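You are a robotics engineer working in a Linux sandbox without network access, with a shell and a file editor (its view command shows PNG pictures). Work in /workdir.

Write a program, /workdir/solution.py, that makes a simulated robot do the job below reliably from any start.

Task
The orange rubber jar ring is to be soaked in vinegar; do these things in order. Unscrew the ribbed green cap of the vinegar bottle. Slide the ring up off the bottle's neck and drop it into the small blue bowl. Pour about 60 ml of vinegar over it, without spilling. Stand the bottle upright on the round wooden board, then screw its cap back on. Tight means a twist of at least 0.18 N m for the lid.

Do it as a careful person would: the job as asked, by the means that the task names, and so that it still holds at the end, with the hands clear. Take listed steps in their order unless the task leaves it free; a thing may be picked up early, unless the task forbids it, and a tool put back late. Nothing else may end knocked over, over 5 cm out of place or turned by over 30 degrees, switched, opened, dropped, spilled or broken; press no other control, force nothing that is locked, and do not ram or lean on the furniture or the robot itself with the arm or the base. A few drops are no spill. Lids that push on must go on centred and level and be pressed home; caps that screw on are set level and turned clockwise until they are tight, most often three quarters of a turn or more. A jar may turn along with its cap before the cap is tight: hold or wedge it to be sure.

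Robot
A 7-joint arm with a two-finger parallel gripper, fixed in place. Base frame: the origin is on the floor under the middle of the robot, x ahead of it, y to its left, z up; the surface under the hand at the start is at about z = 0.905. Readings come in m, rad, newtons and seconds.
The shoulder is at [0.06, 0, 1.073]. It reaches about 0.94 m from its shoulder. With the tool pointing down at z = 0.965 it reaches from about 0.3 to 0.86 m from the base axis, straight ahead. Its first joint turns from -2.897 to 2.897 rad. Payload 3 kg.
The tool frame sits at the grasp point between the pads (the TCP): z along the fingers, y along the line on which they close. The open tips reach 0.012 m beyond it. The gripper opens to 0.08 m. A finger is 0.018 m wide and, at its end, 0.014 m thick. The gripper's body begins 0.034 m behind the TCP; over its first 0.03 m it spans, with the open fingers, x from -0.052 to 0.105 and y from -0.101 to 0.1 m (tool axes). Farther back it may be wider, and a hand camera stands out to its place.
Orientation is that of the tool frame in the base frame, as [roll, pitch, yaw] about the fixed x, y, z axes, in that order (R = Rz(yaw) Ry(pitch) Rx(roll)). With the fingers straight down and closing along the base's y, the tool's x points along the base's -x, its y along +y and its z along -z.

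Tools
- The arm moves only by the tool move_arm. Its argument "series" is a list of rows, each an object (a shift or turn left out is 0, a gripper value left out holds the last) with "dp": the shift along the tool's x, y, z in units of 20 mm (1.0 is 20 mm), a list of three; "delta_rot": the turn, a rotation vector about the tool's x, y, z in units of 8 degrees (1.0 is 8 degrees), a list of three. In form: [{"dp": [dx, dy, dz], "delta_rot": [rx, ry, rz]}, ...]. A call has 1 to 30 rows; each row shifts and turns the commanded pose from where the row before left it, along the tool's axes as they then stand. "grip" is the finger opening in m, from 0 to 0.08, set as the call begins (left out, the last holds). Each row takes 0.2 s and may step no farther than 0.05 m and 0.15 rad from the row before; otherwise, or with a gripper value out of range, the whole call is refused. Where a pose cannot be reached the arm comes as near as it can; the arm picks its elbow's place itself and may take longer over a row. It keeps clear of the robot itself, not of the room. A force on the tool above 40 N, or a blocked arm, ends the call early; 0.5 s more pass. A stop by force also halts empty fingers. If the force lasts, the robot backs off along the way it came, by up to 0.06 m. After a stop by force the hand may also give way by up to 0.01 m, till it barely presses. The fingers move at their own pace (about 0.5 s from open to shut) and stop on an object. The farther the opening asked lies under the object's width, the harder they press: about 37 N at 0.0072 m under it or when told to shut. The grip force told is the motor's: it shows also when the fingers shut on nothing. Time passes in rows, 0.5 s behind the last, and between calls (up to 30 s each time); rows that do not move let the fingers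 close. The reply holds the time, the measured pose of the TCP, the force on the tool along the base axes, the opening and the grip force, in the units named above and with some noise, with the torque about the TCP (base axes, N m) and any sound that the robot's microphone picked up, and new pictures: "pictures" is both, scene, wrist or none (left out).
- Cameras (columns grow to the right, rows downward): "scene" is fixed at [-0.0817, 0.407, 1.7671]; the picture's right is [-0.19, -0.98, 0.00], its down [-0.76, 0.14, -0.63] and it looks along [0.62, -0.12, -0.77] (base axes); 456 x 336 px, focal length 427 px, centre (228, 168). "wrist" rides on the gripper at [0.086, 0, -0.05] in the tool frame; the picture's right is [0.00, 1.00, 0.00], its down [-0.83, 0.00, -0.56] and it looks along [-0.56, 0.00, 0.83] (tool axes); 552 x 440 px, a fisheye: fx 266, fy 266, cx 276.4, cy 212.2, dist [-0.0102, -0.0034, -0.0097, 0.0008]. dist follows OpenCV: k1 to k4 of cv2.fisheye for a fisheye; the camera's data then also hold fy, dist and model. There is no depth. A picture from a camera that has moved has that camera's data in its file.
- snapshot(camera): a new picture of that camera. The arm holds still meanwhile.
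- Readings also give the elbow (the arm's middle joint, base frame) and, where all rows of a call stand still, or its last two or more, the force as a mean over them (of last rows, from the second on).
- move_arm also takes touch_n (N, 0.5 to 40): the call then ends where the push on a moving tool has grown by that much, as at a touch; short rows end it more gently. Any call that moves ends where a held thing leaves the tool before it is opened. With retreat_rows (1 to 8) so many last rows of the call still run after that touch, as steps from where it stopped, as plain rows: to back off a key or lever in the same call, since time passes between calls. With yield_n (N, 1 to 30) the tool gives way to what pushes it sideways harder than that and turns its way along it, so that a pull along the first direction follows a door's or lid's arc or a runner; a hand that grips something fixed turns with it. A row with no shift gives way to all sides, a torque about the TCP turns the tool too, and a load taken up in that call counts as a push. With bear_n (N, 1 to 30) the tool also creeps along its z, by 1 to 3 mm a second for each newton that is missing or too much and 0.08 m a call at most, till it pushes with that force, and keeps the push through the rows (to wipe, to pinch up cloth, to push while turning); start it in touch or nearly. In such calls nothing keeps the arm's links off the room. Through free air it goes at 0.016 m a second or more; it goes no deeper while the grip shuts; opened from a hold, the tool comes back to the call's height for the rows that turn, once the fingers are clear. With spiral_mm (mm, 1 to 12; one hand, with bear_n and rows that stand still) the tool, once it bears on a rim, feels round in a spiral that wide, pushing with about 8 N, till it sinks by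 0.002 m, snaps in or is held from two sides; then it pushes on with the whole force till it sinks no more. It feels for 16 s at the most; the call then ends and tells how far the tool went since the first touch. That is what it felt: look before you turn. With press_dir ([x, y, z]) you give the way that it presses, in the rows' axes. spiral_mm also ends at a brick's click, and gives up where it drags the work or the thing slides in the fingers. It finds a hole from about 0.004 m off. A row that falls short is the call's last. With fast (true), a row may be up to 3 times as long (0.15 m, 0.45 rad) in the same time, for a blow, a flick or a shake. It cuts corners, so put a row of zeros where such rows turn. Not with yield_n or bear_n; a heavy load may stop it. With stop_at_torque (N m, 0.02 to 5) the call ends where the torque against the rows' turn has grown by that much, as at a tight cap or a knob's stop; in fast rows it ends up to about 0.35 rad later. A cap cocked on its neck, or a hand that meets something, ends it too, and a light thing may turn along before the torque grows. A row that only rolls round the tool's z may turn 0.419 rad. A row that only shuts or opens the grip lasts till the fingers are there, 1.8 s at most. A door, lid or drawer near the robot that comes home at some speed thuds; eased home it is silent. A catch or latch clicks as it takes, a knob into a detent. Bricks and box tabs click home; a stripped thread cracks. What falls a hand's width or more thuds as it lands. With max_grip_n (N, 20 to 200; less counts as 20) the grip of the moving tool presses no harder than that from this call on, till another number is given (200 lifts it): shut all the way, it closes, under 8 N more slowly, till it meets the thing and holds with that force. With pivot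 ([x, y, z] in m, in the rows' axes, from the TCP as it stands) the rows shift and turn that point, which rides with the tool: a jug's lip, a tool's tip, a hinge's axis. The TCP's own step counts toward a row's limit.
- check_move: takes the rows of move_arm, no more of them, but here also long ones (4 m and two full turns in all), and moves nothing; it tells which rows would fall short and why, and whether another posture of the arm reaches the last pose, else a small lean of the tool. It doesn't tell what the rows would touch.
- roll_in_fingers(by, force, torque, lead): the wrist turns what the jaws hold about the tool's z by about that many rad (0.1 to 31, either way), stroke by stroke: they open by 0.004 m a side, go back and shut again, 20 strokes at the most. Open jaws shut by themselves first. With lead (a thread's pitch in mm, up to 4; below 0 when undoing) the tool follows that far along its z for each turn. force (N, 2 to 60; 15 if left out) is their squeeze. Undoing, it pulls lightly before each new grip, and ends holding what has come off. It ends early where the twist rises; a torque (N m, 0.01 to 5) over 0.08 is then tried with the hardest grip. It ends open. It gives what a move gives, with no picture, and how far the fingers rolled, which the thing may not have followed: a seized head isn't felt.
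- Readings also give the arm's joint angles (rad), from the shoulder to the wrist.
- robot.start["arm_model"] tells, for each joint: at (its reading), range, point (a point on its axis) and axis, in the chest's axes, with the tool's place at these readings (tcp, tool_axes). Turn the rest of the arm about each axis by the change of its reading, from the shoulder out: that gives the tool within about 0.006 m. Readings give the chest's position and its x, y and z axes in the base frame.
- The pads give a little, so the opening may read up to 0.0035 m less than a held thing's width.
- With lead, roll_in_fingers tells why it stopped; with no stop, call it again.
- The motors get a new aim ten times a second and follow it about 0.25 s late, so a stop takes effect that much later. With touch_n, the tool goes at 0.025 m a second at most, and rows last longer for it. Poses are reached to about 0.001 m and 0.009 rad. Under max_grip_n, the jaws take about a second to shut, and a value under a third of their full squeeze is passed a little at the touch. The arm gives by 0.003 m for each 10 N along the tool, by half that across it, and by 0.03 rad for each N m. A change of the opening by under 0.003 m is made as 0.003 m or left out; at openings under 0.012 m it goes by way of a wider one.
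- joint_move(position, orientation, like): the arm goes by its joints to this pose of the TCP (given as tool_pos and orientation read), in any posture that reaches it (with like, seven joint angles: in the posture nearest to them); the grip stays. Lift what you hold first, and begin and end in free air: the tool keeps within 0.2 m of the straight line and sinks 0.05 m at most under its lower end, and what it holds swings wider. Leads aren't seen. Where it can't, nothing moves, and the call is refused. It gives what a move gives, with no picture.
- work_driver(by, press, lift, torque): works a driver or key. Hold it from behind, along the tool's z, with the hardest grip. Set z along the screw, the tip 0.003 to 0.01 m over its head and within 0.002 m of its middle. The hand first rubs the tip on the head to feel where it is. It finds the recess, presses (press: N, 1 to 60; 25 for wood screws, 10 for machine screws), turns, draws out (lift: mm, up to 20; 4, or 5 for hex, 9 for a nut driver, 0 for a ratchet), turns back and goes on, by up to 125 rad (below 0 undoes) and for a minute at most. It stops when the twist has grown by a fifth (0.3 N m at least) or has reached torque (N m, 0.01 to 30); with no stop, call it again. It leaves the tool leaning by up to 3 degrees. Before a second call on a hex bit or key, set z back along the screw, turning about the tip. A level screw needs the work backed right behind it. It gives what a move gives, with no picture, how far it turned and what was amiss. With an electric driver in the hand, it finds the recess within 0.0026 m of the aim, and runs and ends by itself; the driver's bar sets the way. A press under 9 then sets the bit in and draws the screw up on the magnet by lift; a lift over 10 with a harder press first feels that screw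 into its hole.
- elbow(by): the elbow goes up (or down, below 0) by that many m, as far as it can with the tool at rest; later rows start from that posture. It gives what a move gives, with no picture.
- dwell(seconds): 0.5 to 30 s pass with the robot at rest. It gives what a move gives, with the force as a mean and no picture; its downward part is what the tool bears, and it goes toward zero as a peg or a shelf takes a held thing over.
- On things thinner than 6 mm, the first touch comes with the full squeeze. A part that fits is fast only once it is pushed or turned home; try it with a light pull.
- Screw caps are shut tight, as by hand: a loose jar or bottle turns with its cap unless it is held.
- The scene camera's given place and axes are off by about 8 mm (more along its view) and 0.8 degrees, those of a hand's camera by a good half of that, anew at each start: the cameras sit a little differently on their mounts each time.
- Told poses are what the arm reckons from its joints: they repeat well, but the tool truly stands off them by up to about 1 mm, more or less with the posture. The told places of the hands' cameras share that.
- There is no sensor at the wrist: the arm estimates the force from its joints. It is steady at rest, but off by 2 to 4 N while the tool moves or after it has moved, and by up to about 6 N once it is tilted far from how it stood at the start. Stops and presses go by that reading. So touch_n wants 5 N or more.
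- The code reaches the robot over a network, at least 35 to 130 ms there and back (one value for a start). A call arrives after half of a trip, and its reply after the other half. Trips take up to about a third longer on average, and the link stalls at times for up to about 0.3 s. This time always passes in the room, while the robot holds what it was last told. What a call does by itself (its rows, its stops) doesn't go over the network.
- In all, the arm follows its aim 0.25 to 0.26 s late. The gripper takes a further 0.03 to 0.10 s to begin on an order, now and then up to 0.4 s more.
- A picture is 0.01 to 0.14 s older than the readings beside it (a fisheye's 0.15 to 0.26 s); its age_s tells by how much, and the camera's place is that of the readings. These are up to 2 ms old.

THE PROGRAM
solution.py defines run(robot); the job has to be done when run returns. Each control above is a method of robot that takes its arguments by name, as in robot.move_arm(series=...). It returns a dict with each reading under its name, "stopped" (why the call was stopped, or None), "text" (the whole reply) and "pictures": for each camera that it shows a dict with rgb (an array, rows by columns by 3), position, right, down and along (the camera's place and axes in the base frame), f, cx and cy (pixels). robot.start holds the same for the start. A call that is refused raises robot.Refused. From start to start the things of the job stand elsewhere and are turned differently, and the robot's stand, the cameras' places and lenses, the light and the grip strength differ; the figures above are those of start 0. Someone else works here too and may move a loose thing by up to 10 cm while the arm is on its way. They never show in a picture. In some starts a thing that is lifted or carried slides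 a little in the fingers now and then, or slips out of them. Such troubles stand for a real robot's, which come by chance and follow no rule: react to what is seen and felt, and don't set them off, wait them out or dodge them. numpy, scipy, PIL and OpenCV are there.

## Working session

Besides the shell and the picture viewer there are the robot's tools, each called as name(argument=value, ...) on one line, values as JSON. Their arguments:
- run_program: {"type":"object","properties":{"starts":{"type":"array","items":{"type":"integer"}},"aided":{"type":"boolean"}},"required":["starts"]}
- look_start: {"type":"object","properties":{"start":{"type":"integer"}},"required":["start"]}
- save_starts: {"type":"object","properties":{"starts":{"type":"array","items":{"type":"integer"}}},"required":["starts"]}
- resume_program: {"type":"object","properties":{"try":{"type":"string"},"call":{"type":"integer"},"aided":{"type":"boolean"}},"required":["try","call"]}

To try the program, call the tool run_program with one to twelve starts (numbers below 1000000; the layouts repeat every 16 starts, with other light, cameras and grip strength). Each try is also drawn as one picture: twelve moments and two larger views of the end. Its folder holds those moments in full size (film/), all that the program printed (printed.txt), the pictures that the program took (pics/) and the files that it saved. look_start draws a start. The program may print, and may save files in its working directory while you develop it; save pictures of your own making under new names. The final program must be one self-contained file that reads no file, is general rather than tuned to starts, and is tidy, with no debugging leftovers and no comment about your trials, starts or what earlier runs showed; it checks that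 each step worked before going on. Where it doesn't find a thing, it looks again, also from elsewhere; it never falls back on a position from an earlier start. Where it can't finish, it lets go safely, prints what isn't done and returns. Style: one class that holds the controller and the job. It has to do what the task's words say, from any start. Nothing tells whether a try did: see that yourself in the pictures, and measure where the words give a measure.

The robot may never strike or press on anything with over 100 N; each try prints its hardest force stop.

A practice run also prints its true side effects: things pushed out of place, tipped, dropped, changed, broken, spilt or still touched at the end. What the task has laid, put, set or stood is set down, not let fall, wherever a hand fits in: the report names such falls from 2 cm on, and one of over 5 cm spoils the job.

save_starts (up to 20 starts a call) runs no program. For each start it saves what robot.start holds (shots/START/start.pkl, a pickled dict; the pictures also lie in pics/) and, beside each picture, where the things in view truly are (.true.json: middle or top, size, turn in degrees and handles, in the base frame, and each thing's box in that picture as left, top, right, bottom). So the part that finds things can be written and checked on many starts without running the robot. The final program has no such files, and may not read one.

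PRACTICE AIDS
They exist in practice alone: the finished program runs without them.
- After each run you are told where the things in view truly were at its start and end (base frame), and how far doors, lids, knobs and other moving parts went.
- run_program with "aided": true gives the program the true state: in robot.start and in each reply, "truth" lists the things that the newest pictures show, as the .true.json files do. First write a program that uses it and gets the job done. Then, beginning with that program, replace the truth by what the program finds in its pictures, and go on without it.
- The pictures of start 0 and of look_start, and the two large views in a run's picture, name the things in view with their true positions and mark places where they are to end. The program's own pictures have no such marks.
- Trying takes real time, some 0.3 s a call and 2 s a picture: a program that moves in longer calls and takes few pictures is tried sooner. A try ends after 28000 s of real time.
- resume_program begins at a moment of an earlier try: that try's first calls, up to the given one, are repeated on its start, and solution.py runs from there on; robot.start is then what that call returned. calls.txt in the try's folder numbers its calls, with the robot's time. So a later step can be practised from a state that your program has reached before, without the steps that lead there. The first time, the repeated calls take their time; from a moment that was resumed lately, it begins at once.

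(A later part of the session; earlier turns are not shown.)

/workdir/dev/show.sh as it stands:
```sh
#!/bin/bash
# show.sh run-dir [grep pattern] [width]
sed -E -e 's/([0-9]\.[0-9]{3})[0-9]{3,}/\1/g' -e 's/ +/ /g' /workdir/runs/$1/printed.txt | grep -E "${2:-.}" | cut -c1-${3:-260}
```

```bash
cd /workdir; dev/show.sh 016_start32 '.' 250 | grep -v '^\.$' | head -60
```

```text
[0] 0.0s >> survey [ 0.8 -0.28 0.04 1.86 0.01 1.56 0.84] | p [0.3662 0.351 1.2699] F [0.0, 0.0, 0.0] w 0.08 0.0 con[0.482, 0.576, 1.021] y-107 t0 lid[0.482, 0.576, 1.132] y-107 t0 rub[0.482, 0.576, 1.077] y-107 t0
 [0] spot bottle n1 reach 0.600 score 1.72 err [-20.7 8. ] [0.4613 0.584 0.905 ]
 [0] spot bowl n1 reach 0.600 score 1.70 err [-23.7 11. ] [0.3393 0.526 0.905 ]
 [0] spot board n1 reach 0.600 score 1.88 err [-21.3 13.8] [0.5157 0.1918 0.905 ]
 [18] spot bottle n9 reach 0.550 score 1.94 err [-1.7 -2.3] [0.4803 0.5737 0.9046]
 [18] spot bowl n9 reach 0.550 score 2.01 err [-0.3 -1.3] [0.3627 0.5137 0.9046]
 [18] spot board n9 reach 0.550 score 2.23 err [-0.2 1.6] [0.5368 0.1796 0.9046]
[18] 29.1s >> unscrew [ 0.63 -0.02 0.02 1.63 0.49 1.72 -1.92] | p [0.402 0.3918 1.2653] F [-1.5, 1.7, -0.7] w 0.08 0.1 con[0.482, 0.576, 1.021] y-107 t0 lid[0.482, 0.576, 1.132] y-107 t0 rub[0.482, 0.576, 1.077] y-107 t0
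 lean [ 0. 0. 200.]
 [21] spot bottle n1 reach 0.015 score 1.85 err [ 0.4 -0.5] [0.4824 0.5755 0.9046]
 sight bottle [-0.6 -0.6]
 [23] spot bottle n1 reach 0.015 score 1.93 err [0.7 0.1] [0.4827 0.5761 0.9046]
 sight bottle [0.3 0.4]
 aimed bottle [0.6 0.1]
[28] 54.9s twist 33.333 -0.071 [-0.0004 -0.0004 -0.001 ] | p [0.4822 0.5757 1.1361] F [-1.3, -1.6, 30.1] w 0.0307 29.4 con[0.482, 0.575, 1.021] y-103 t0 lid[0.482, 0.575, 1.133] y-74 t0 rub[0.482, 0.575, 1.078] y-103 t0
[29] 56.7s twist 66.667 -0.067 [-0.0003 0.0003 -0.0006] | p [0.4823 0.5764 1.1365] F [-2.9, -2.0, 29.7] w 0.0307 28.7 con[0.482, 0.575, 1.022] y-103 t0 lid[0.482, 0.575, 1.133] y-41 t0 rub[0.482, 0.575, 1.078] y-103 t0
[30] 58.4s twist 100.0 -0.039 [-0.001 0. -0.0003] | p [0.4816 0.5761 1.1368] F [-2.6, -2.4, 29.6] w 0.0307 29.1 con[0.482, 0.575, 1.021] y-103 t0 lid[0.482, 0.575, 1.134] y-7 t0 rub[0.482, 0.575, 1.078] y-103 t0
[31] 60.2s twist 133.333 -0.045 [-0.0012 -0.0003 0.0001] | p [0.4814 0.5758 1.1372] F [-6.1, -2.9, 29.9] w 0.0307 28.4 con[0.482, 0.575, 1.022] y-103 t0 lid[0.482, 0.575, 1.134] y26 t0 rub[0.482, 0.575, 1.078] y-103 t0
[32] 62.0s twist 166.667 -0.078 [-0.0008 -0.0003 0.0006] | p [0.4818 0.5758 1.1377] F [-4.8, -3.6, 30.4] w 0.0307 28.9 con[0.483, 0.575, 1.022] y-102 t0 lid[0.483, 0.576, 1.134] y60 t0 rub[0.483, 0.575, 1.078] y-102 t0
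[33] 63.7s twist 200.0 0.051 [ 0.0012 -0.0002 0.001 ] | p [0.4838 0.5759 1.1381] F [-4.1, -2.7, 29.4] w 0.0307 28.9 con[0.483, 0.576, 1.022] y-102 t1 lid[0.485, 0.576, 1.135] y93 t1 rub[0.484, 0.576, 1.078] y-102 t1
[40] 74.6s twist 233.333 -0.139 [-0.0006 0.0003 0.0022] | p [0.4847 0.5769 1.1393] F [-1.1, 2.3, 31.2] w 0.0309 29.0 con[0.482, 0.576, 1.021] y-102 t0 lid[0.482, 0.575, 1.135] y126 t0 rub[0.482, 0.575, 1.078] y-102 t0
[41] 76.4s twist 266.667 -0.038 [-0.0014 0.0012 0.0024] | p [0.4839 0.5778 1.1395] F [-2.9, 4.0, 31.0] w 0.0309 29.1 con[0.483, 0.575, 1.022] y-102 t0 lid[0.483, 0.575, 1.135] y160 t0 rub[0.483, 0.575, 1.078] y-102 t0
[42] 78.6s twist 300.0 -0.103 [ 0.0002 -0.0001 -0.0016] | p [0.4855 0.5765 1.1355] F [-3.5, 1.6, 24.5] w 0.0306 29.1 con[0.484, 0.575, 1.022] y-101 t1 lid[0.487, 0.574, 1.136] y-162 t1 rub[0.485, 0.575, 1.078] y-101 t1
[43] 80.4s twist 333.333 0.011 [-0.0007 0.0004 -0.0018] | p [0.4846 0.577 1.1353] F [-4.2, 0.2, 30.3] w 0.0306 29.4 con[0.485, 0.575, 1.022] y-101 t1 lid[0.487, 0.575, 1.136] y-129 t1 rub[0.486, 0.575, 1.078] y-101 t1
[44] 82.2s twist 366.667 0.115 [ 0.0003 0.0001 -0.0018] | p [0.4856 0.5767 1.1353] F [-4.1, 0.3, 29.0] w 0.0307 28.9 con[0.485, 0.575, 1.022] y-100 t1 lid[0.488, 0.576, 1.136] y-95 t1 rub[0.487, 0.576, 1.078] y-100 t1
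[45] 83.9s twist 400.0 -0.185 [-0.0005 0.0001 -0.0015] | p [0.4848 0.5767 1.1356] F [-3.0, -0.6, 30.2] w 0.0307 29.2 con[0.485, 0.576, 1.022] y-99 t1 lid[0.488, 0.578, 1.136] y-62 t1 rub[0.486, 0.577, 1.078] y-99 t1
[49] 89.3s lift test 0.533 0.065 | p [0.4919 0.5611 1.1646] F [-1.3, -0.6, -0.5] w 0.0307 29.3 con[0.483, 0.574, 1.021] y-99 t0 lid[0.495, 0.562, 1.165] y-62 t3 rub[0.483, 0.574, 1.078] y-99 t0
[50] 90.5s >> park_cap [ 0.56 0.41 0.48 1.23 -0.19 1.54 -2.46] | p [0.4685 0.529 1.1945] F [-1.0, 0.1, -2.3] w 0.0307 28.9 con[0.483, 0.574, 1.021] y-99 t0 lid[0.471, 0.53, 1.195] y-62 t3 rub[0.483, 0.574, 1.078] y-99 t0
 [55] move_arm stopped in row 1: the force on the tool changed by as much as was asked; the commanded pose now lies on the row's line, as far along as the tool got
[55] 97.4s parked [ 0.0001 -0.0006 -0.002 ] | p [0.5491 0.4054 0.9171] F [-1.1, -2.5, 0.3] w 0.0307 28.9 con[0.483, 0.574, 1.021] y-99 t0 lid[0.552, 0.404, 0.917] y-106 t3 rub[0.483, 0.574, 1.078] y-99 t0
 [56] move_arm stopped in row 1: the force on the tool passed its limit at 40 N (the readings are from after the stop); the commanded pose is now the measured one
[56] 98.2s !!RAISED park_cap RuntimeError('the arm was stopped: stopped in row 1: the force on the tool passed its limit at 40 N (the readings are from after the stop); the commanded pose is now the measured one') | p [0.5484 0.406 0.9171] F [-0.8, -
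Traceback (most recent call last):
 File "solution.py", line 1181, in run
 _run(spy)
 ~~~~^^^^^
 File "solution.py", line 1089, in run
 Job(robot).work()
 ~~~~~~~~~~~~~~~^^
 File "solution.py", line 1082, in work
 self.uncap()
 ~~~~~~~~~~^^
 File "solution.py", line 886, in uncap
 self.park_cap()
 ~~~~~~~~~~~~~^^
 File "solution.py", line 1146, in outer
 return inner(self, *a, **k)
 File "solution.py", line 876, in park_cap
 self.grip(0.06)
 ~~~~~~~~~^^^^^^
 File "solution.py", line 199, in grip
 self.follow([self.aim], grip=opening)
 ~~~~~~~~~~~^^^^^^^^^^^^^^^^^^^^^^^^^^
 File "solution.py", line 178, in follow
 raise RuntimeError(f'the arm was stopped: {stop}')
RuntimeError: the arm was stopped: stopped in row 1: the force on the tool passed its limit at 40 N (the readings are from after the stop); the commanded pose is now the measured one
cpu 9
```

```bash
cd /workdir; for r in 34 39 46; do echo == $r; dev/show.sh 016_start$r '.' 250 | grep -v '^\.$' | sed -n '/>> recap/,$p' | head -48; done
```

```text
== 34
[171] 248.3s >> recap [0.08 0.37 0.04 1.61 1.62 1.44 1.15] | p [0.7188 0.268 1.2228] F [0.1, 1.9, -3.0] w 0.0799 0.1 con[0.721, 0.351, 1.035] y154 t0 lid[0.567, 0.136, 0.914] y-168 t0 rub[0.357, 0.423, 0.913] y167 t0
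[171] 248.3s >> fetch_cap [0.08 0.37 0.04 1.61 1.62 1.44 1.15] | p [0.7188 0.268 1.2228] F [0.1, 1.9, -3.0] w 0.0799 0.1 con[0.721, 0.351, 1.035] y154 t0 lid[0.567, 0.136, 0.914] y-168 t0 rub[0.357, 0.423, 0.913] y167 t0
 lean [ 18. 180. 100.]
 [174] spot cap n1 reach 0.015 score 1.53 err [4.5 3.2] [0.5715 0.1392 0.9042]
 sight cap [-0.3 1.2]
 [176] spot cap n1 reach 0.015 score 1.39 err [-4.5 6. ] [0.5625 0.142 0.9042]
 sight cap [-0.2 1.2]
 aimed cap [-0.2 1.3]
 [185] spot bottle n1 reach 0.015 score 1.36 err [ 5.2 -1.6] [0.7262 0.3494 0.9182]
 sight bottle [ 5.3 -1.5]
 [187] spot bottle n1 reach 0.015 score 1.42 err [0.6 4.9] [0.7216 0.3559 0.9182]
 sight bottle [0.6 5.2]
 aimed bottle [0.1 0.9]
 [192] move_arm stopped in row 1: the force on the tool changed by as much as was asked; the commanded pose now lies on the row's line, as far along as the tool got
[192] 281.3s touched [ 0.0004 -0.0004 0.0159] | p [0.7215 0.3515 1.1687] F [-0.5, 1.5, -0.4] w 0.031 32.5 con[0.721, 0.351, 1.035] y154 t0 lid[0.722, 0.352, 1.161] y-41 t0 rub[0.357, 0.423, 0.913] y167 t0
[193] 283.5s seated [-0. -0.0009 0.0156] | p [0.7211 0.351 1.1684] F [-0.7, 1.9, 10.5] w 0.031 32.8 con[0.721, 0.35, 1.035] y154 t0 lid[0.721, 0.351, 1.161] y-41 t0 rub[0.357, 0.423, 0.913] y167 t0
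[194] 285.5s !!RAISED recap RuntimeError('the cap did not go over the neck') | p [0.7212 0.351 1.1686] F [-1.3, 2.4, 2.1] w 0.031 32.4 con[0.721, 0.35, 1.035] y154 t0 lid[0.721, 0.352, 1.161] y-41 t0 rub[0.357, 0.423, 0.913] y167 t0
Traceback (most recent call last):
 File "solution.py", line 1181, in run
 _run(spy)
 ~~~~^^^^^
 File "solution.py", line 1089, in run
 Job(robot).work()
 ~~~~~~~~~~~~~~~^^
 File "solution.py", line 1086, in work
 self.recap()
 ~~~~~~~~~~^^
 File "solution.py", line 1146, in outer
 return inner(self, *a, **k)
 File "solution.py", line 909, in recap
 raise RuntimeError('the cap did not go over the neck')
RuntimeError: the cap did not go over the neck
cpu 13
== 39
[157] 218.1s >> recap [ 0.05 0.17 -0.12 1.88 -1.72 1.25 -1.06] | p [ 0.7059 -0.2077 1.2247] F [-0.1, -0.4, -1.1] w 0.08 0.1 con[0.73, -0.289, 1.035] y95 t0 lid[0.579, -0.111, 0.914] y132 t0 rub[0.73, -0.29, 1.093] y98 t13
[157] 218.1s >> fetch_cap [ 0.05 0.17 -0.12 1.88 -1.72 1.25 -1.06] | p [ 0.7059 -0.2077 1.2247] F [-0.1, -0.4, -1.1] w 0.08 0.1 con[0.73, -0.289, 1.035] y95 t0 lid[0.579, -0.111, 0.914] y132 t0 rub[0.73, -0.29, 1.093] y98 t13
 lean [ 18. 180. 130.]
 [161] spot cap n1 reach 0.015 score 1.60 err [-3. 0.9] [ 0.576 -0.1101 0.9059]
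 sight cap [ 0.6 -0.5]
 [163] spot cap n1 reach 0.015 score 1.60 err [-0.3 3.5] [ 0.5787 -0.1075 0.9059]
 sight cap [-0.3 -0.6]
 aimed cap [-0.2 -0.2]
 [171] spot bottle n1 reach 0.015 score 1.53 err [ 0.7 -3. ] [ 0.7307 -0.292 0.9199]
 sight bottle [ 0.4 -2.7]
 [173] spot bottle n1 reach 0.015 score 1.53 err [3.4 3. ] [ 0.7334 -0.286 0.9199]
 sight bottle [3.1 3. ]
 aimed bottle [0.7 1. ]
 [177] move_arm stopped in row 1: the force on the tool changed by as much as was asked; the commanded pose now lies on the row's line, as far along as the tool got
[177] 250.6s touched [-0. 0.0001 0.0149] | p [ 0.7307 -0.2879 1.1695] F [0.7, 2.0, 1.6] w 0.0307 32.8 con[0.73, -0.289, 1.035] y95 t0 lid[0.731, -0.288, 1.161] y81 t0 rub[0.73, -0.29, 1.093] y98 t13
[178] 252.7s seated [-0.0003 -0.0001 0.0147] | p [ 0.7304 -0.2881 1.1693] F [0.8, 2.3, 9.2] w 0.0307 32.4 con[0.73, -0.289, 1.035] y95 t0 lid[0.731, -0.288, 1.161] y81 t0 rub[0.73, -0.291, 1.093] y98 t13
[179] 254.7s !!RAISED recap RuntimeError('the cap did not go over the neck') | p [ 0.7304 -0.2879 1.1694] F [1.0, 2.0, 2.7] w 0.0307 31.6 con[0.73, -0.289, 1.035] y95 t0 lid[0.731, -0.288, 1.161] y81 t0 rub[0.73, -0.29, 1.093] y98 t12
Traceback (most recent call last):
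 File "solution.py", line 1181, in run
 _run(spy)
 ~~~~^^^^^
 File "solution.py", line 1089, in run
 Job(robot).work()
 ~~~~~~~~~~~~~~~^^
 File "solution.py", line 1086, in work
 self.recap()
 ~~~~~~~~~~^^
 File "solution.py", line 1146, in outer
 return inner(self, *a, **k)
 File "solution.py", line 909, in recap
 raise RuntimeError('the cap did not go over the neck')
RuntimeError: the cap did not go over the neck
cpu 13
== 46
[200] 260.8s >> recap [ 0.74 0.18 0.14 1.88 -1.63 1.51 -1.09] | p [0.6075 0.3371 1.224 ] F [-1.7, -3.9, 0.6] w 0.0801 0.1 con[0.674, 0.289, 1.035] y10 t0 lid[0.325, 0.421, 0.914] y64 t0 rub[0.496, 0.642, 0.918] y68 t9
[200] 260.8s >> fetch_cap [ 0.74 0.18 0.14 1.88 -1.63 1.51 -1.09] | p [0.6075 0.3371 1.224 ] F [-1.7, -3.9, 0.6] w 0.0801 0.1 con[0.674, 0.289, 1.035] y10 t0 lid[0.325, 0.421, 0.914] y64 t0 rub[0.496, 0.642, 0.918] y68 t9
 lean [ 0. 0. 200.]
 [203] spot cap n1 reach 0.015 score 1.60 err [-2.3 2.4] [0.3227 0.4234 0.9059]
 sight cap [ 0.9 -0.9]
 [205] spot cap n1 reach 0.015 score 1.60 err [1. 1.4] [0.326 0.4224 0.9059]
 sight cap [ 0.1 -1. ]
 aimed cap [ 0.4 -0.5]
 [213] spot bottle n1 reach 0.015 score 1.54 err [ 2.3 -0.5] [0.6763 0.2885 0.9199]
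 sight bottle [ 2.1 -0.8]
 [215] spot bottle n1 reach 0.015 score 1.70 err [-1.2 -0. ] [0.6728 0.289 0.9199]
 sight bottle [-0.7 -0.2]
 aimed bottle [ 1.2 -0.5]
 [219] move_arm stopped in row 1: the force on the tool changed by as much as was asked; the commanded pose now lies on the row's line, as far along as the tool got
[219] 291.1s touched [-0.0002 0.0006 0.0034] | p [0.675 0.2891 1.1558] F [0.2, 0.6, 2.6] w 0.0303 43.6 con[0.674, 0.289, 1.035] y10 t0 lid[0.674, 0.289, 1.149] y169 t0 rub[0.496, 0.642, 0.918] y68 t9
[220] 293.2s seated [-0.0006 0.0005 0.0034] | p [0.6746 0.289 1.1558] F [0.5, 0.6, 10.2] w 0.0303 43.8 con[0.674, 0.289, 1.035] y10 t0 lid[0.674, 0.289, 1.149] y169 t0 rub[0.496, 0.642, 0.918] y68 t9
[221] 295.8s twist 33.333 -0.01 [ 0.0001 -0.0001 0.003 ] | p [0.6753 0.2884 1.1554] F [-0.2, 0.6, 12.5] w 0.0303 44.1 con[0.675, 0.289, 1.035] y10 t0 lid[0.675, 0.289, 1.149] y136 t0 rub[0.496, 0.642, 0.918] y68 t9
[222] 297.6s twist 66.667 -0.059 [-0.0005 -0.0001 0.0026] | p [0.6747 0.2884 1.155 ] F [-0.3, 0.0, 11.8] w 0.0303 44.0 con[0.675, 0.289, 1.035] y9 t0 lid[0.675, 0.289, 1.149] y102 t0 rub[0.496, 0.642, 0.918] y68 t9
[223] 299.3s twist 100.0 0.071 [ 0.0003 -0.0002 0.0023] | p [0.6755 0.2883 1.1547] F [-1.1, 1.7, 11.9] w 0.0303 44.3 con[0.675, 0.289, 1.035] y9 t0 lid[0.675, 0.289, 1.148] y69 t0 rub[0.496, 0.642, 0.918] y68 t9
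[224] 301.0s twist 133.333 0.04 [-0.0001 -0. 0.0018] | p [0.6751 0.2885 1.1542] F [-1.8, 1.6, 29.5] w 0.0303 44.3 con[0.675, 0.289, 1.035] y9 t0 lid[0.675, 0.289, 1.148] y36 t0 rub[0.496, 0.642, 0.918] y68 t9
[225] 302.8s twist 166.667 -0.147 [ 0.0003 -0.0002 0.0014] | p [0.6755 0.2883 1.1538] F [-2.7, 1.1, 30.6] w 0.0303 43.6 con[0.675, 0.289, 1.035] y9 t0 lid[0.676, 0.288, 1.147] y3 t0 rub[0.496, 0.642, 0.918] y68 t9
[226] 304.5s twist 200.0 -0.015 [ 0.0002 -0.0001 0.001 ] | p [0.6754 0.2884 1.1534] F [-0.3, 1.4, 31.2] w 0.0303 44.3 con[0.676, 0.289, 1.035] y9 t0 lid[0.676, 0.288, 1.147] y-31 t0 rub[0.496, 0.642, 0.918] y68 t9
[234] 316.1s twist 233.333 -0.078 [-0.0006 -0.0003 0.001 ] | p [0.6753 0.2879 1.1534] F [-0.5, -0.3, 31.1] w 0.0303 44.1 con[0.675, 0.289, 1.035] y9 t0 lid[0.675, 0.289, 1.147] y-63 t0 rub[0.496, 0.642, 0.918] y68 t9
[235] 317.8s twist 266.667 0.302 [-0.0005 0.0003 0.0008] | p [0.6754 0.2885 1.1532] F [-1.1, -1.0, 30.1] w 0.0303 44.2 con[0.675, 0.289, 1.035] y8 t0 lid[0.675, 0.289, 1.146] y-96 t0 rub[0.496, 0.642, 0.918] y68 t9
[236] 319.6s twist 300.0 0.223 [ 0.0004 -0.0002 0.0005] | p [0.6763 0.288 1.1529] F [-0.3, -0.2, 30.4] w 0.0306 44.3 con[0.677, 0.289, 1.035] y-18 t0 lid[0.676, 0.289, 1.146] y-130 t0 rub[0.496, 0.642, 0.918] y68 t9
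[237] 321.3s twist 333.333 0.291 [ 0. -0.0002 0.0005] | p [0.6759 0.288 1.1529] F [0.4, 0.5, 30.4] w 0.0303 44.0 con[0.676, 0.289, 1.035] y-52 t0 lid[0.676, 0.289, 1.146] y-163 t0 rub[0.496, 0.642, 0.918] y68 t9
[238] 323.1s twist 366.667 0.254 [ 0.0003 -0.0003 0.0004] | p [0.6762 0.2879 1.1528] F [-0.3, 0.1, 29.2] w 0.0303 44.5 con[0.677, 0.288, 1.035] y-85 t0 lid[0.677, 0.288, 1.146] y163 t0 rub[0.496, 0.642, 0.918] y68 t9
[239] 324.8s twist 400.0 0.237 [ 0.0006 -0.0012 0.0001] | p [0.6765 0.287 1.1525] F [0.0, 0.9, 33.5] w 0.0303 44.0 con[0.677, 0.287, 1.035] y-118 t0 lid[0.677, 0.287, 1.146] y130 t0 rub[0.496, 0.642, 0.918] y68 t9
 [244] spot bottle n1 reach 0.015 score 1.60 err [ 1.9 -0.6] [0.6789 0.2874 0.9199]
cpu 13
```

```bash
cd /workdir; ls runs | head -40; for r in 34 35 39 46; do echo == $r; dev/show.sh 016_start$r '.' 250 | grep -v '^\.$' | sed -n '/>> slide_ring_off/,/ring dropped/p' | sed -e 's/con\[[^]]*\] y[-0-9]* t[0-9]* lid\[[^]]*\] y[-0-9]* t[0-9]*//' ; done
```

```text
002_start1
003_start1
004_start1
005_start1
006_start1
007_start1
008_start1
009_start17
009_start4
009_start9
010_start1
011_start1
012_start1
013_start1
013_start10
013_start12
013_start3
013_start4
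013_start7
014_start1
014_start10
014_start12
014_start3
014_start4
014_start7
015_start16
015_start18
015_start19
015_start21
015_start22
015_start23
015_start24
015_start25
015_start26
015_start27
015_start29
015_start31
016_start32
016_start34
016_start35
== 34
[58] 103.0s >> slide_ring_off [ 0.24 0.04 0.03 2.27 0. 0.83 -2.27] | p [0.5633 0.138 0.9784] F [-2.0, 2.0, -2.2] w 0.0799 0.0  rub[0.493, 0.316, 1.078] y-178 t0
 [63] spot bottle n1 reach 0.015 score 1.93 err [-1.3 1.6] [0.4917 0.3176 0.9042]
 [65] spot bottle n1 reach 0.015 score 1.52 err [-1.6 1.9] [0.4914 0.3179 0.9042]
[69] 118.3s ring up | p [0.4914 0.318 1.1255] F [0.1, 0.0, 1.2] w 0.0587 33.0  rub[0.493, 0.316, 1.128] y-178 t0
 [70] move_arm stopped in row 5: the held thing left the tool; the commanded pose is now the measured one
[71] 120.7s ring up | p [0.4912 0.3183 1.1495] F [0.4, -1.6, 0.3] w 0.0383 3.1  rub[0.493, 0.317, 1.145] y-178 t0
[72] 122.3s ring up | p [0.4914 0.3176 1.2074] F [-1.0, -1.9, 0.8] w 0.038 2.7  rub[0.493, 0.316, 1.203] y-178 t0
[73] 123.4s >> drop_ring [ 1.23 0.04 -0.18 2.08 -1.44 1.77 -1. ] | p [0.4914 0.3176 1.2075] F [-0.9, -1.8, 0.8] w 0.038 2.3  rub[0.493, 0.316, 1.203] y-178 t0
 [76] spot bowl n1 reach 0.015 score 1.78 err [0.1 0. ] [0.3571 0.422 0.9042]
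 [80] spot bowl n1 reach 0.015 score 1.88 err [0.5 0.4] [0.3575 0.4224 0.9042]
[80] 134.3s ring dropped | p [0.3307 0.4371 1.1243] F [0.1, 1.4, 1.4] w 0.0799 0.1  rub[0.35, 0.427, 0.919] y-165 t10
== 35
[75] 125.9s >> slide_ring_off [ 0.54 0.2 0.3 2.1 -0.84 1.08 -1.01] | p [0.5056 0.3447 0.9832] F [-1.9, -0.1, -1.0] w 0.08 0.0  rub[0.542, 0.621, 1.078] y-154 t0
 [79] spot bottle n1 reach 0.015 score 2.06 err [ 1.8 -0.2] [0.5438 0.6208 0.9055]
 [79] spot bottle n1 reach 0.130 score 2.26 err [-0.9 -0.5] [0.5411 0.6205 0.9055]
 [81] spot bottle n1 reach 0.015 score 2.47 err [-0.1 -0.3] [0.5419 0.6207 0.9055]
 [83] spot bottle n1 reach 0.015 score 2.61 err [-1. -0.5] [0.541 0.6205 0.9055]
[87] 139.8s ring up | p [0.5414 0.6205 1.1268] F [-2.1, 3.6, -1.0] w 0.0551 26.5  rub[0.542, 0.62, 1.127] y-154 t0
 [88] move_arm stopped in row 6: the held thing left the tool; the commanded pose is now the measured one
[89] 142.0s ring up | p [0.5416 0.6202 1.1504] F [-1.9, 2.4, -2.0] w 0.0388 0.1  rub[0.542, 0.621, 1.08] y-146 t4
[90] 143.6s ring up | p [0.5413 0.6206 1.2082] F [-2.1, 2.2, -1.0] w 0.0388 0.1  rub[0.542, 0.621, 1.078] y-146 t4
[91] 144.5s >> drop_ring [ 1.02 0.47 0.09 1.5 -1.82 1.13 -1.13] | p [0.5411 0.6204 1.2087] F [-2.5, 2.3, -0.8] w 0.0388 0.1  rub[0.542, 0.621, 1.078] y-146 t4
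 [94] spot bowl n1 reach 0.015 score 1.80 err [-1.1 -0.7] [0.3959 0.5193 0.9055]
 [95] !!MOVED small bowl [0.397, 0.52, 0.938] -> [0.337, 0.522, 0.938]
 [96] !!MOVED small bowl [0.337, 0.522, 0.938] -> [0.327, 0.522, 0.938]
 [98] spot bowl n1 reach 0.015 score 0.27 err [58.8 -0. ] [0.3858 0.522 0.9055]
 [98] spot bowl n1 reach 0.130 score 1.85 err [-0.9 -0.5] [0.3261 0.5215 0.9055]
[98] 153.6s !!RAISED drop_ring RuntimeError('the bowl is no longer where it was') | p [0.367 0.5268 1.1261] F [-2.1, 0.8, -1.7] w 0.0796 0.0  rub[0.542, 0.621, 1.078] y-146 t4
Traceback (most recent call last):
 File "solution.py", line 1181, in run
 _run(spy)
 ~~~~^^^^^
 File "solution.py", line 1089, in run
 Job(robot).work()
 ~~~~~~~~~~~~~~~^^
 File "solution.py", line 1083, in work
 self.move_ring()
 ~~~~~~~~~~~~~~^^
 File "solution.py", line 958, in move_ring
 self.drop_ring()
 ~~~~~~~~~~~~~~^^
 File "solution.py", line 1146, in outer
 return inner(self, *a, **k)
 File "solution.py", line 951, in drop_ring
 picture = self.check_still('bowl')
 File "solution.py", line 722, in check_still
 raise RuntimeError(f'the {name} is no longer where it was')
RuntimeError: the bowl is no longer where it was
cpu 11
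== 39
[59] 99.3s >> slide_ring_off [-0.18 0.06 -0.03 2.25 0. 0.83 -2.01] | p [ 0.577 -0.1105 0.9802] F [-0.1, 1.0, -0.3] w 0.0798 0.0  rub[0.623, 0.068, 1.078] y135 t0
 [64] spot bottle n1 reach 0.015 score 2.01 err [-0.8 3.8] [0.6222 0.0718 0.9059]
 [66] spot bottle n1 reach 0.015 score 1.63 err [0.1 2.5] [0.6231 0.0705 0.9059]
[71] 114.4s ring up | p [0.6238 0.0705 1.127 ] F [0.4, -1.0, -1.8] w 0.0562 32.3  rub[0.625, 0.068, 1.127] y135 t1
 [72] move_arm stopped in row 6: the held thing left the tool; the commanded pose is now the measured one
[73] 116.7s ring up | p [0.6238 0.0704 1.1505] F [0.9, -1.3, -3.2] w 0.0396 0.1  rub[0.625, 0.065, 1.082] y139 t22
[74] 118.2s ring up | p [0.623 0.0704 1.2089] F [2.4, -0.6, -3.6] w 0.0396 0.0  rub[0.625, 0.065, 1.082] y139 t22
[75] 119.2s >> drop_ring [ 0.7 0.13 -0.2 1.98 -1.44 1.74 -1.04] | p [0.6231 0.0704 1.2087] F [2.6, -0.6, -3.8] w 0.0396 0.1  rub[0.625, 0.065, 1.082] y139 t22
 [78] spot bowl n1 reach 0.015 score 1.78 err [-0.2 0.1] [0.6988 0.2211 0.9059]
 [82] spot bowl n1 reach 0.015 score 1.88 err [0. 0.2] [0.699 0.2212 0.9059]
[82] 128.4s ring dropped | p [0.6776 0.2423 1.1259] F [0.1, 1.4, -0.9] w 0.0796 0.0  rub[0.625, 0.065, 1.082] y139 t22
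== 46
[58] 97.3s >> slide_ring_off [ 0.91 -0.04 0.1 2.37 0. 0.81 -2.01] | p [0.3242 0.418 0.9799] F [-0.8, 0.4, 0.2] w 0.0801 0.0  rub[0.514, 0.367, 1.078] y23 t0
 [61] spot bottle n1 reach 0.015 score 2.18 err [0.6 0.5] [0.5146 0.3675 0.9059]
 [63] spot bottle n1 reach 0.015 score 2.31 err [0.7 0.5] [0.5147 0.3675 0.9059]
[67] 108.8s ring up | p [0.5141 0.3672 1.1269] F [-1.6, -4.3, -1.1] w 0.0579 43.9  rub[0.514, 0.367, 1.127] y23 t0
 [68] move_arm stopped in row 6: the held thing left the tool; the commanded pose is now the measured one
[69] 111.2s ring up | p [0.5142 0.3674 1.1511] F [-1.1, -4.8, 0.2] w 0.0384 1.9  rub[0.515, 0.367, 1.146] y23 t1
[70] 112.7s ring up | p [0.5146 0.3677 1.209 ] F [-0.6, -3.4, 0.2] w 0.0384 2.7  rub[0.515, 0.367, 1.204] y23 t1
[71] 113.7s >> drop_ring [ 1.06 0.07 -0.02 2.05 -1.56 1.58 -1.03] | p [0.5145 0.3676 1.2088] F [-0.8, -3.7, 0.2] w 0.0384 2.0  rub[0.515, 0.367, 1.204] y23 t1
 [74] spot bowl n1 reach 0.015 score 1.78 err [1.3 0.1] [0.5043 0.6431 0.9059]
 [78] spot bowl n1 reach 0.015 score 1.88 err [1.6 0.1] [0.5046 0.6431 0.9059]
[78] 122.8s ring dropped | p [0.475 0.6353 1.1263] F [-1.2, -1.8, 0.5] w 0.0801 0.1  rub[0.495, 0.642, 0.918] y68 t10
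```

```bash
cd /workdir; for f in dev/e5.py dev/e6.py dev/e7.py; do echo "#### $f"; cat $f; done; cat dev/base.py
```

```text
#### dev/e5.py
def run(robot):
    b=B(robot)
    def tr(): print('   ',[(k[:6],v['centre'],v['yaw'],v['tilt']) for k,v in b.truth.items() if k in('rubber jar seal',)])
    c=np.array([0.547,0.394,0]); bowl=np.array([0.264,0.406,0])
    az=np.arctan2(c[1],c[0]-0.06)
    h=az+np.radians(70); u=np.array([np.cos(h),np.sin(h),0]); R=frame(h,np.pi/2)
    for k in range(3):
        for z in (1.11,1.12,1.13,1.14,1.15,1.16,1.18,1.2):
            o=b.go(c+[0,0,z],R,step=0.01,pictures='wrist'); b.brief('lift'); tr()
            if o['grasp_force']<3: break
        if o['grasp_force']>3: break
        b.go(c-0.1*u+[0,0,1.2],R,grip=0.08)
        b.go(c-0.1*u+[0,0,1.078],R)
        b.go(c+[0,0,1.078],R,step=0.02)
        b.still(2,grip=0.0,pictures='wrist'); b.brief('grip'); tr()
    b.go(c-0.1*u+[0,0,1.25],R,pictures='wrist'); b.brief('lift'); tr()
    R2=frame(h+0.5,np.radians(30))
    b.go(bowl+[0,0,1.25],R2); b.brief('over bowl'); tr()
    b.go(bowl+[0,0,0.985],R2,pictures='wrist'); b.brief('in bowl'); tr()
    b.still(2,grip=0.07,pictures='wrist',show='drop'); tr()
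    b.go(bowl+[0,0,1.05],R2,pictures='wrist'); b.brief('over bowl'); tr()
    b.go(bowl+[0,0,1.25],R2,grip=0.08)
    b.go(c-0.1*u+[0,0,1.25],R); b.brief('back')
#### dev/e6.py
def run(robot):
    b=B(robot)
    def tr(): print('   ',[(k[:6],v['centre'],v['size'],v['yaw'],v['tilt']) for k,v in b.truth.items() if k in('rubber jar seal','condiment bottle')])
    c=np.array([0.547,0.394,0]); bowl=np.array([0.264,0.406,0])
    az=np.arctan2(c[1],c[0]-0.06)
    h=az+np.radians(70); u=np.array([np.cos(h),np.sin(h),0]); R=frame(h,np.pi/2)
    for z in (1.12,1.13,1.134,1.138,1.142,1.146,1.15,1.16,1.18,1.2):
        o=b.go(c+[0,0,z],R,step=0.01,pictures='wrist'); b.brief('lift'); tr()
        if o['stopped']: break
    b.take(robot.dwell(seconds=2)); b.brief('dw'); b.snap(); tr()
#### dev/e7.py
def run(robot):
    b=B(robot)
    def tr(): return [(k[:6],v['centre'],v['yaw'],v['tilt']) for k,v in b.truth.items() if k in('rubber jar seal',)]
    c=b.T('condiment bottle')*[1,1,0]
    az=np.arctan2(c[1],c[0]-0.06)
    h=az+np.radians(60); u=np.array([np.cos(h),np.sin(h),0]); R=frame(h,np.pi/2)
    p=c-0.1*u+[0,0,1.3]
    q,ok=b.kin.ik(p,R,[az-0.5,0.4,0.1,1.8,1.4,0.9,0],mid=0.3); print(q,ok)
    b.jump(p,R,q)
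    b.go(c-0.1*u+[0,0,1.0775],R,pictures='wrist'); print(tr())
    c=b.T('condiment bottle')*[1,1,0]
    b.go(c+[0,0,1.0775],R,step=0.02)
    b.still(3,grip=0.0555,pictures='wrist')
    for z in (1.10,1.12,1.13,1.14,1.15,1.16,1.18,1.2,1.25,1.2,1.15,1.12,1.15,1.2):
        o=b.go(c+[0,0,z],R,step=0.01,pictures='wrist' if z in(1.12,1.15,1.2) else 'none'); print(o['clock'],b.p[2],o['grip_width'],o['grasp_force'],o['stopped'],tr())
import numpy as np, cv2, pickle, json
from scipy.spatial.transform import Rotation as Rot
np.set_printoptions(precision=4,suppress=True,linewidth=200)
UP=np.array([0,0,1.])
def rotv(v): return Rot.from_rotvec(v).as_matrix()
def logr(R): return Rot.from_matrix(R).as_rotvec()
def euler(R):
    yaw=np.arctan2(R[1,0],R[0,0]) if np.hypot(R[0,0],R[1,0])>1e-6 else 0.
    M=rotv([0,0,-yaw])@R
    return [float(np.arctan2(-M[1,2],M[1,1])),float(np.arctan2(-M[2,0],M[0,0])),float(yaw)]
def frame(az,tilt,roll=0.):
    """tool z leans from straight down toward azimuth az by tilt; tool x points along az (camera ahead/up) at roll 0"""
    h=np.array([np.cos(az),np.sin(az),0])
    z=h*np.sin(tilt)-UP*np.cos(tilt); x=h*np.cos(tilt)+UP*np.sin(tilt)
    return np.column_stack([x,np.cross(z,x),z])@rotv([0,0,roll])
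MODEL={'arm_model': {'at': [0.54158, -0.26128, 0.06056, 1.56451, 0.01623, 1.83766, 0.60406], 'range': [[-2.86234, 2.86234], [-1.72788, 1.72788], [-2.86234, 2.86234], [0.10472, 3.03687], [-2.86234, 2.86234], [-0.57596, 3.12414], [-3.64774, 2.07694]], 'point': [[0.06, 0.0, 0.0], [0.06, 0.0, 0.0], [-0.0099, -0.0421, 0.3053], [0.0557, 0.0032, 0.3265], [0.3418, 0.2024, 0.5074], [0.3418, 0.2024, 0.5074], [0.4142, 0.2525, 0.4005]], 'axis': [[0.0, 0.0, 1.0], [-0.5155, 0.8569, 0.0], [-0.2213, -0.1331, 0.9661], [-0.5647, 0.8252, -0.0156], [0.7937, 0.5481, 0.2639], [-0.5683, 0.8228, 0.0001], [0.0001, 0.0002, -1.0]], 'slides': [False, False, False, False, False, False, False], 'tcp': [0.4142, 0.2525, 0.3005], 'tool_axes': [[-1.0, -0.0004, -0.0001], [-0.0004, 1.0, 0.0002], [0.0001, 0.0002, -1.0]]}, 'chest position': [-0.0, -0.0001, 1.073]}
class Kin:
    def __init__(s,start):
        m=start['arm_model']; c=np.array(start['chest position'])
        s.q0=np.array(m['at']); s.rng=np.array(m['range']); s.pt=np.array(m['point'])+c
        s.ax=np.array(m['axis']); s.ax/=np.linalg.norm(s.ax,axis=1)[:,None]
        s.p0=np.array(m['tcp'])+c; s.R0=Rot.from_matrix(np.array(m['tool_axes']).T).as_matrix()
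        s.K=[np.array([[0,-a[2],a[1]],[a[2],0,-a[0]],[-a[1],a[0],0]]) for a in s.ax]
        s.K2=[k@k for k in s.K]
    def fk(s,q):
        R=np.eye(3); t=np.zeros(3); P=np.empty((7,3)); A=np.empty((7,3))
        for i in range(7):
            P[i]=R@s.pt[i]+t; A[i]=R@s.ax[i]; d=q[i]-s.q0[i]
            R=R@(np.eye(3)+np.sin(d)*s.K[i]+(1-np.cos(d))*s.K2[i]); t=P[i]-R@s.pt[i]
        return R@s.p0+t,R@s.R0,P,A
    def ik(s,p,R,q,n=60,mid=0.0):
        q=np.array(q,float); c=s.rng.mean(1); h=(s.rng[:,1]-s.rng[:,0])/2
        for it in range(n):
            pp,RR,P,A=s.fk(q)
            e=np.r_[p-pp,0.3*logr(R@RR.T)]
            if np.linalg.norm(e)<2e-4 and (mid==0 or it>15): return q,True
            J=np.vstack([np.cross(A,pp-P).T,0.3*A.T])
            Ji=J.T@np.linalg.inv(J@J.T+1e-4*np.eye(6))
            dq=Ji@e
            if mid and it<15: dq+=(np.eye(7)-Ji@J)@(-mid*((q-c)/h)**3)
            dq*=min(1,0.4/np.abs(dq).max())
            q=np.clip(q+dq,s.rng[:,0],s.rng[:,1])
        return q,False
class B:
    def __init__(s,robot):
        s.r=robot; s.last=robot.start; s.truth={}
        s.kin=Kin(robot.start if 'arm_model' in robot.start else MODEL); s.cp=None
        s.take(robot.start)
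    def take(s,o,show=None):
        if 'tool_pos' in o:
            s.last=o; s.p=np.array(o['tool_pos']); s.R=Rot.from_euler('xyz',o['orientation']).as_matrix(); s.q=np.array(o['joint angles'])
        for t in o.get('truth') or []: s.truth[t['name']]=t
        if show: print('--',show,'|',o['text'].replace('\n',' | '))
        return o
    def brief(s,tag):
        o=s.last
        print(tag,'t',o['clock'],'p',s.p,'F',o['ft_force'],'T',o['torque'],'w',o['grip_width'],'gf',o['grasp_force'],'q',s.q.round(2),'stop',o['stopped'])
    def rows(s,poses):
        p,R=(s.p,s.R) if s.cp is None else s.cp; out=[]
        for p1,R1 in poses:
            out.append({'dp':(R.T@(p1-p)/0.02).tolist(),'delta_rot':(logr(R.T@R1)/np.radians(8)).tolist()}); p,R=p1,R1
        s.cp=(p,R)
        return out
    def line(s,p,R=None,step=0.04,turn=0.14):
        p0,R0=(s.p,s.R) if s.cp is None else s.cp
        R=R0 if R is None else R; p=np.array(p,float); w=logr(R0.T@R)
        n=max(1,int(np.ceil(max(np.linalg.norm(p-p0)/step,np.linalg.norm(w)/turn))))
        return [(p0+(p-p0)*k/n,R0@rotv(w*k/n)) for k in range(1,n+1)]
    def go(s,p,R=None,step=0.04,turn=0.14,show=None,**kw):
        poses=s.line(p,R,step,turn)
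        while poses:
            o=s.take(s.r.move_arm(series=s.rows(poses[:30]),**kw),show); poses=poses[30:]
            if 'out of reach' in o['text']: print(o['text']); raise RuntimeError('reach')
            if o['stopped']: s.cp=None; break
        return o
    def still(s,n=1,show=None,**kw): return s.take(s.r.move_arm(series=[{'dp':[0,0,0]}]*n,**kw),show)
    def jump(s,p,R,like=None,show=None):
        s.cp=(np.array(p),R)
        kw={} if like is None else {'like':list(map(float,like))}
        return s.take(s.r.joint_move(position=list(map(float,p)),orientation=euler(R),**kw),show)
    def snap(s,c='wrist'): return s.take(s.r.snapshot(camera=c))
    def T(s,n): return np.array(s.truth[n]['centre'])
```

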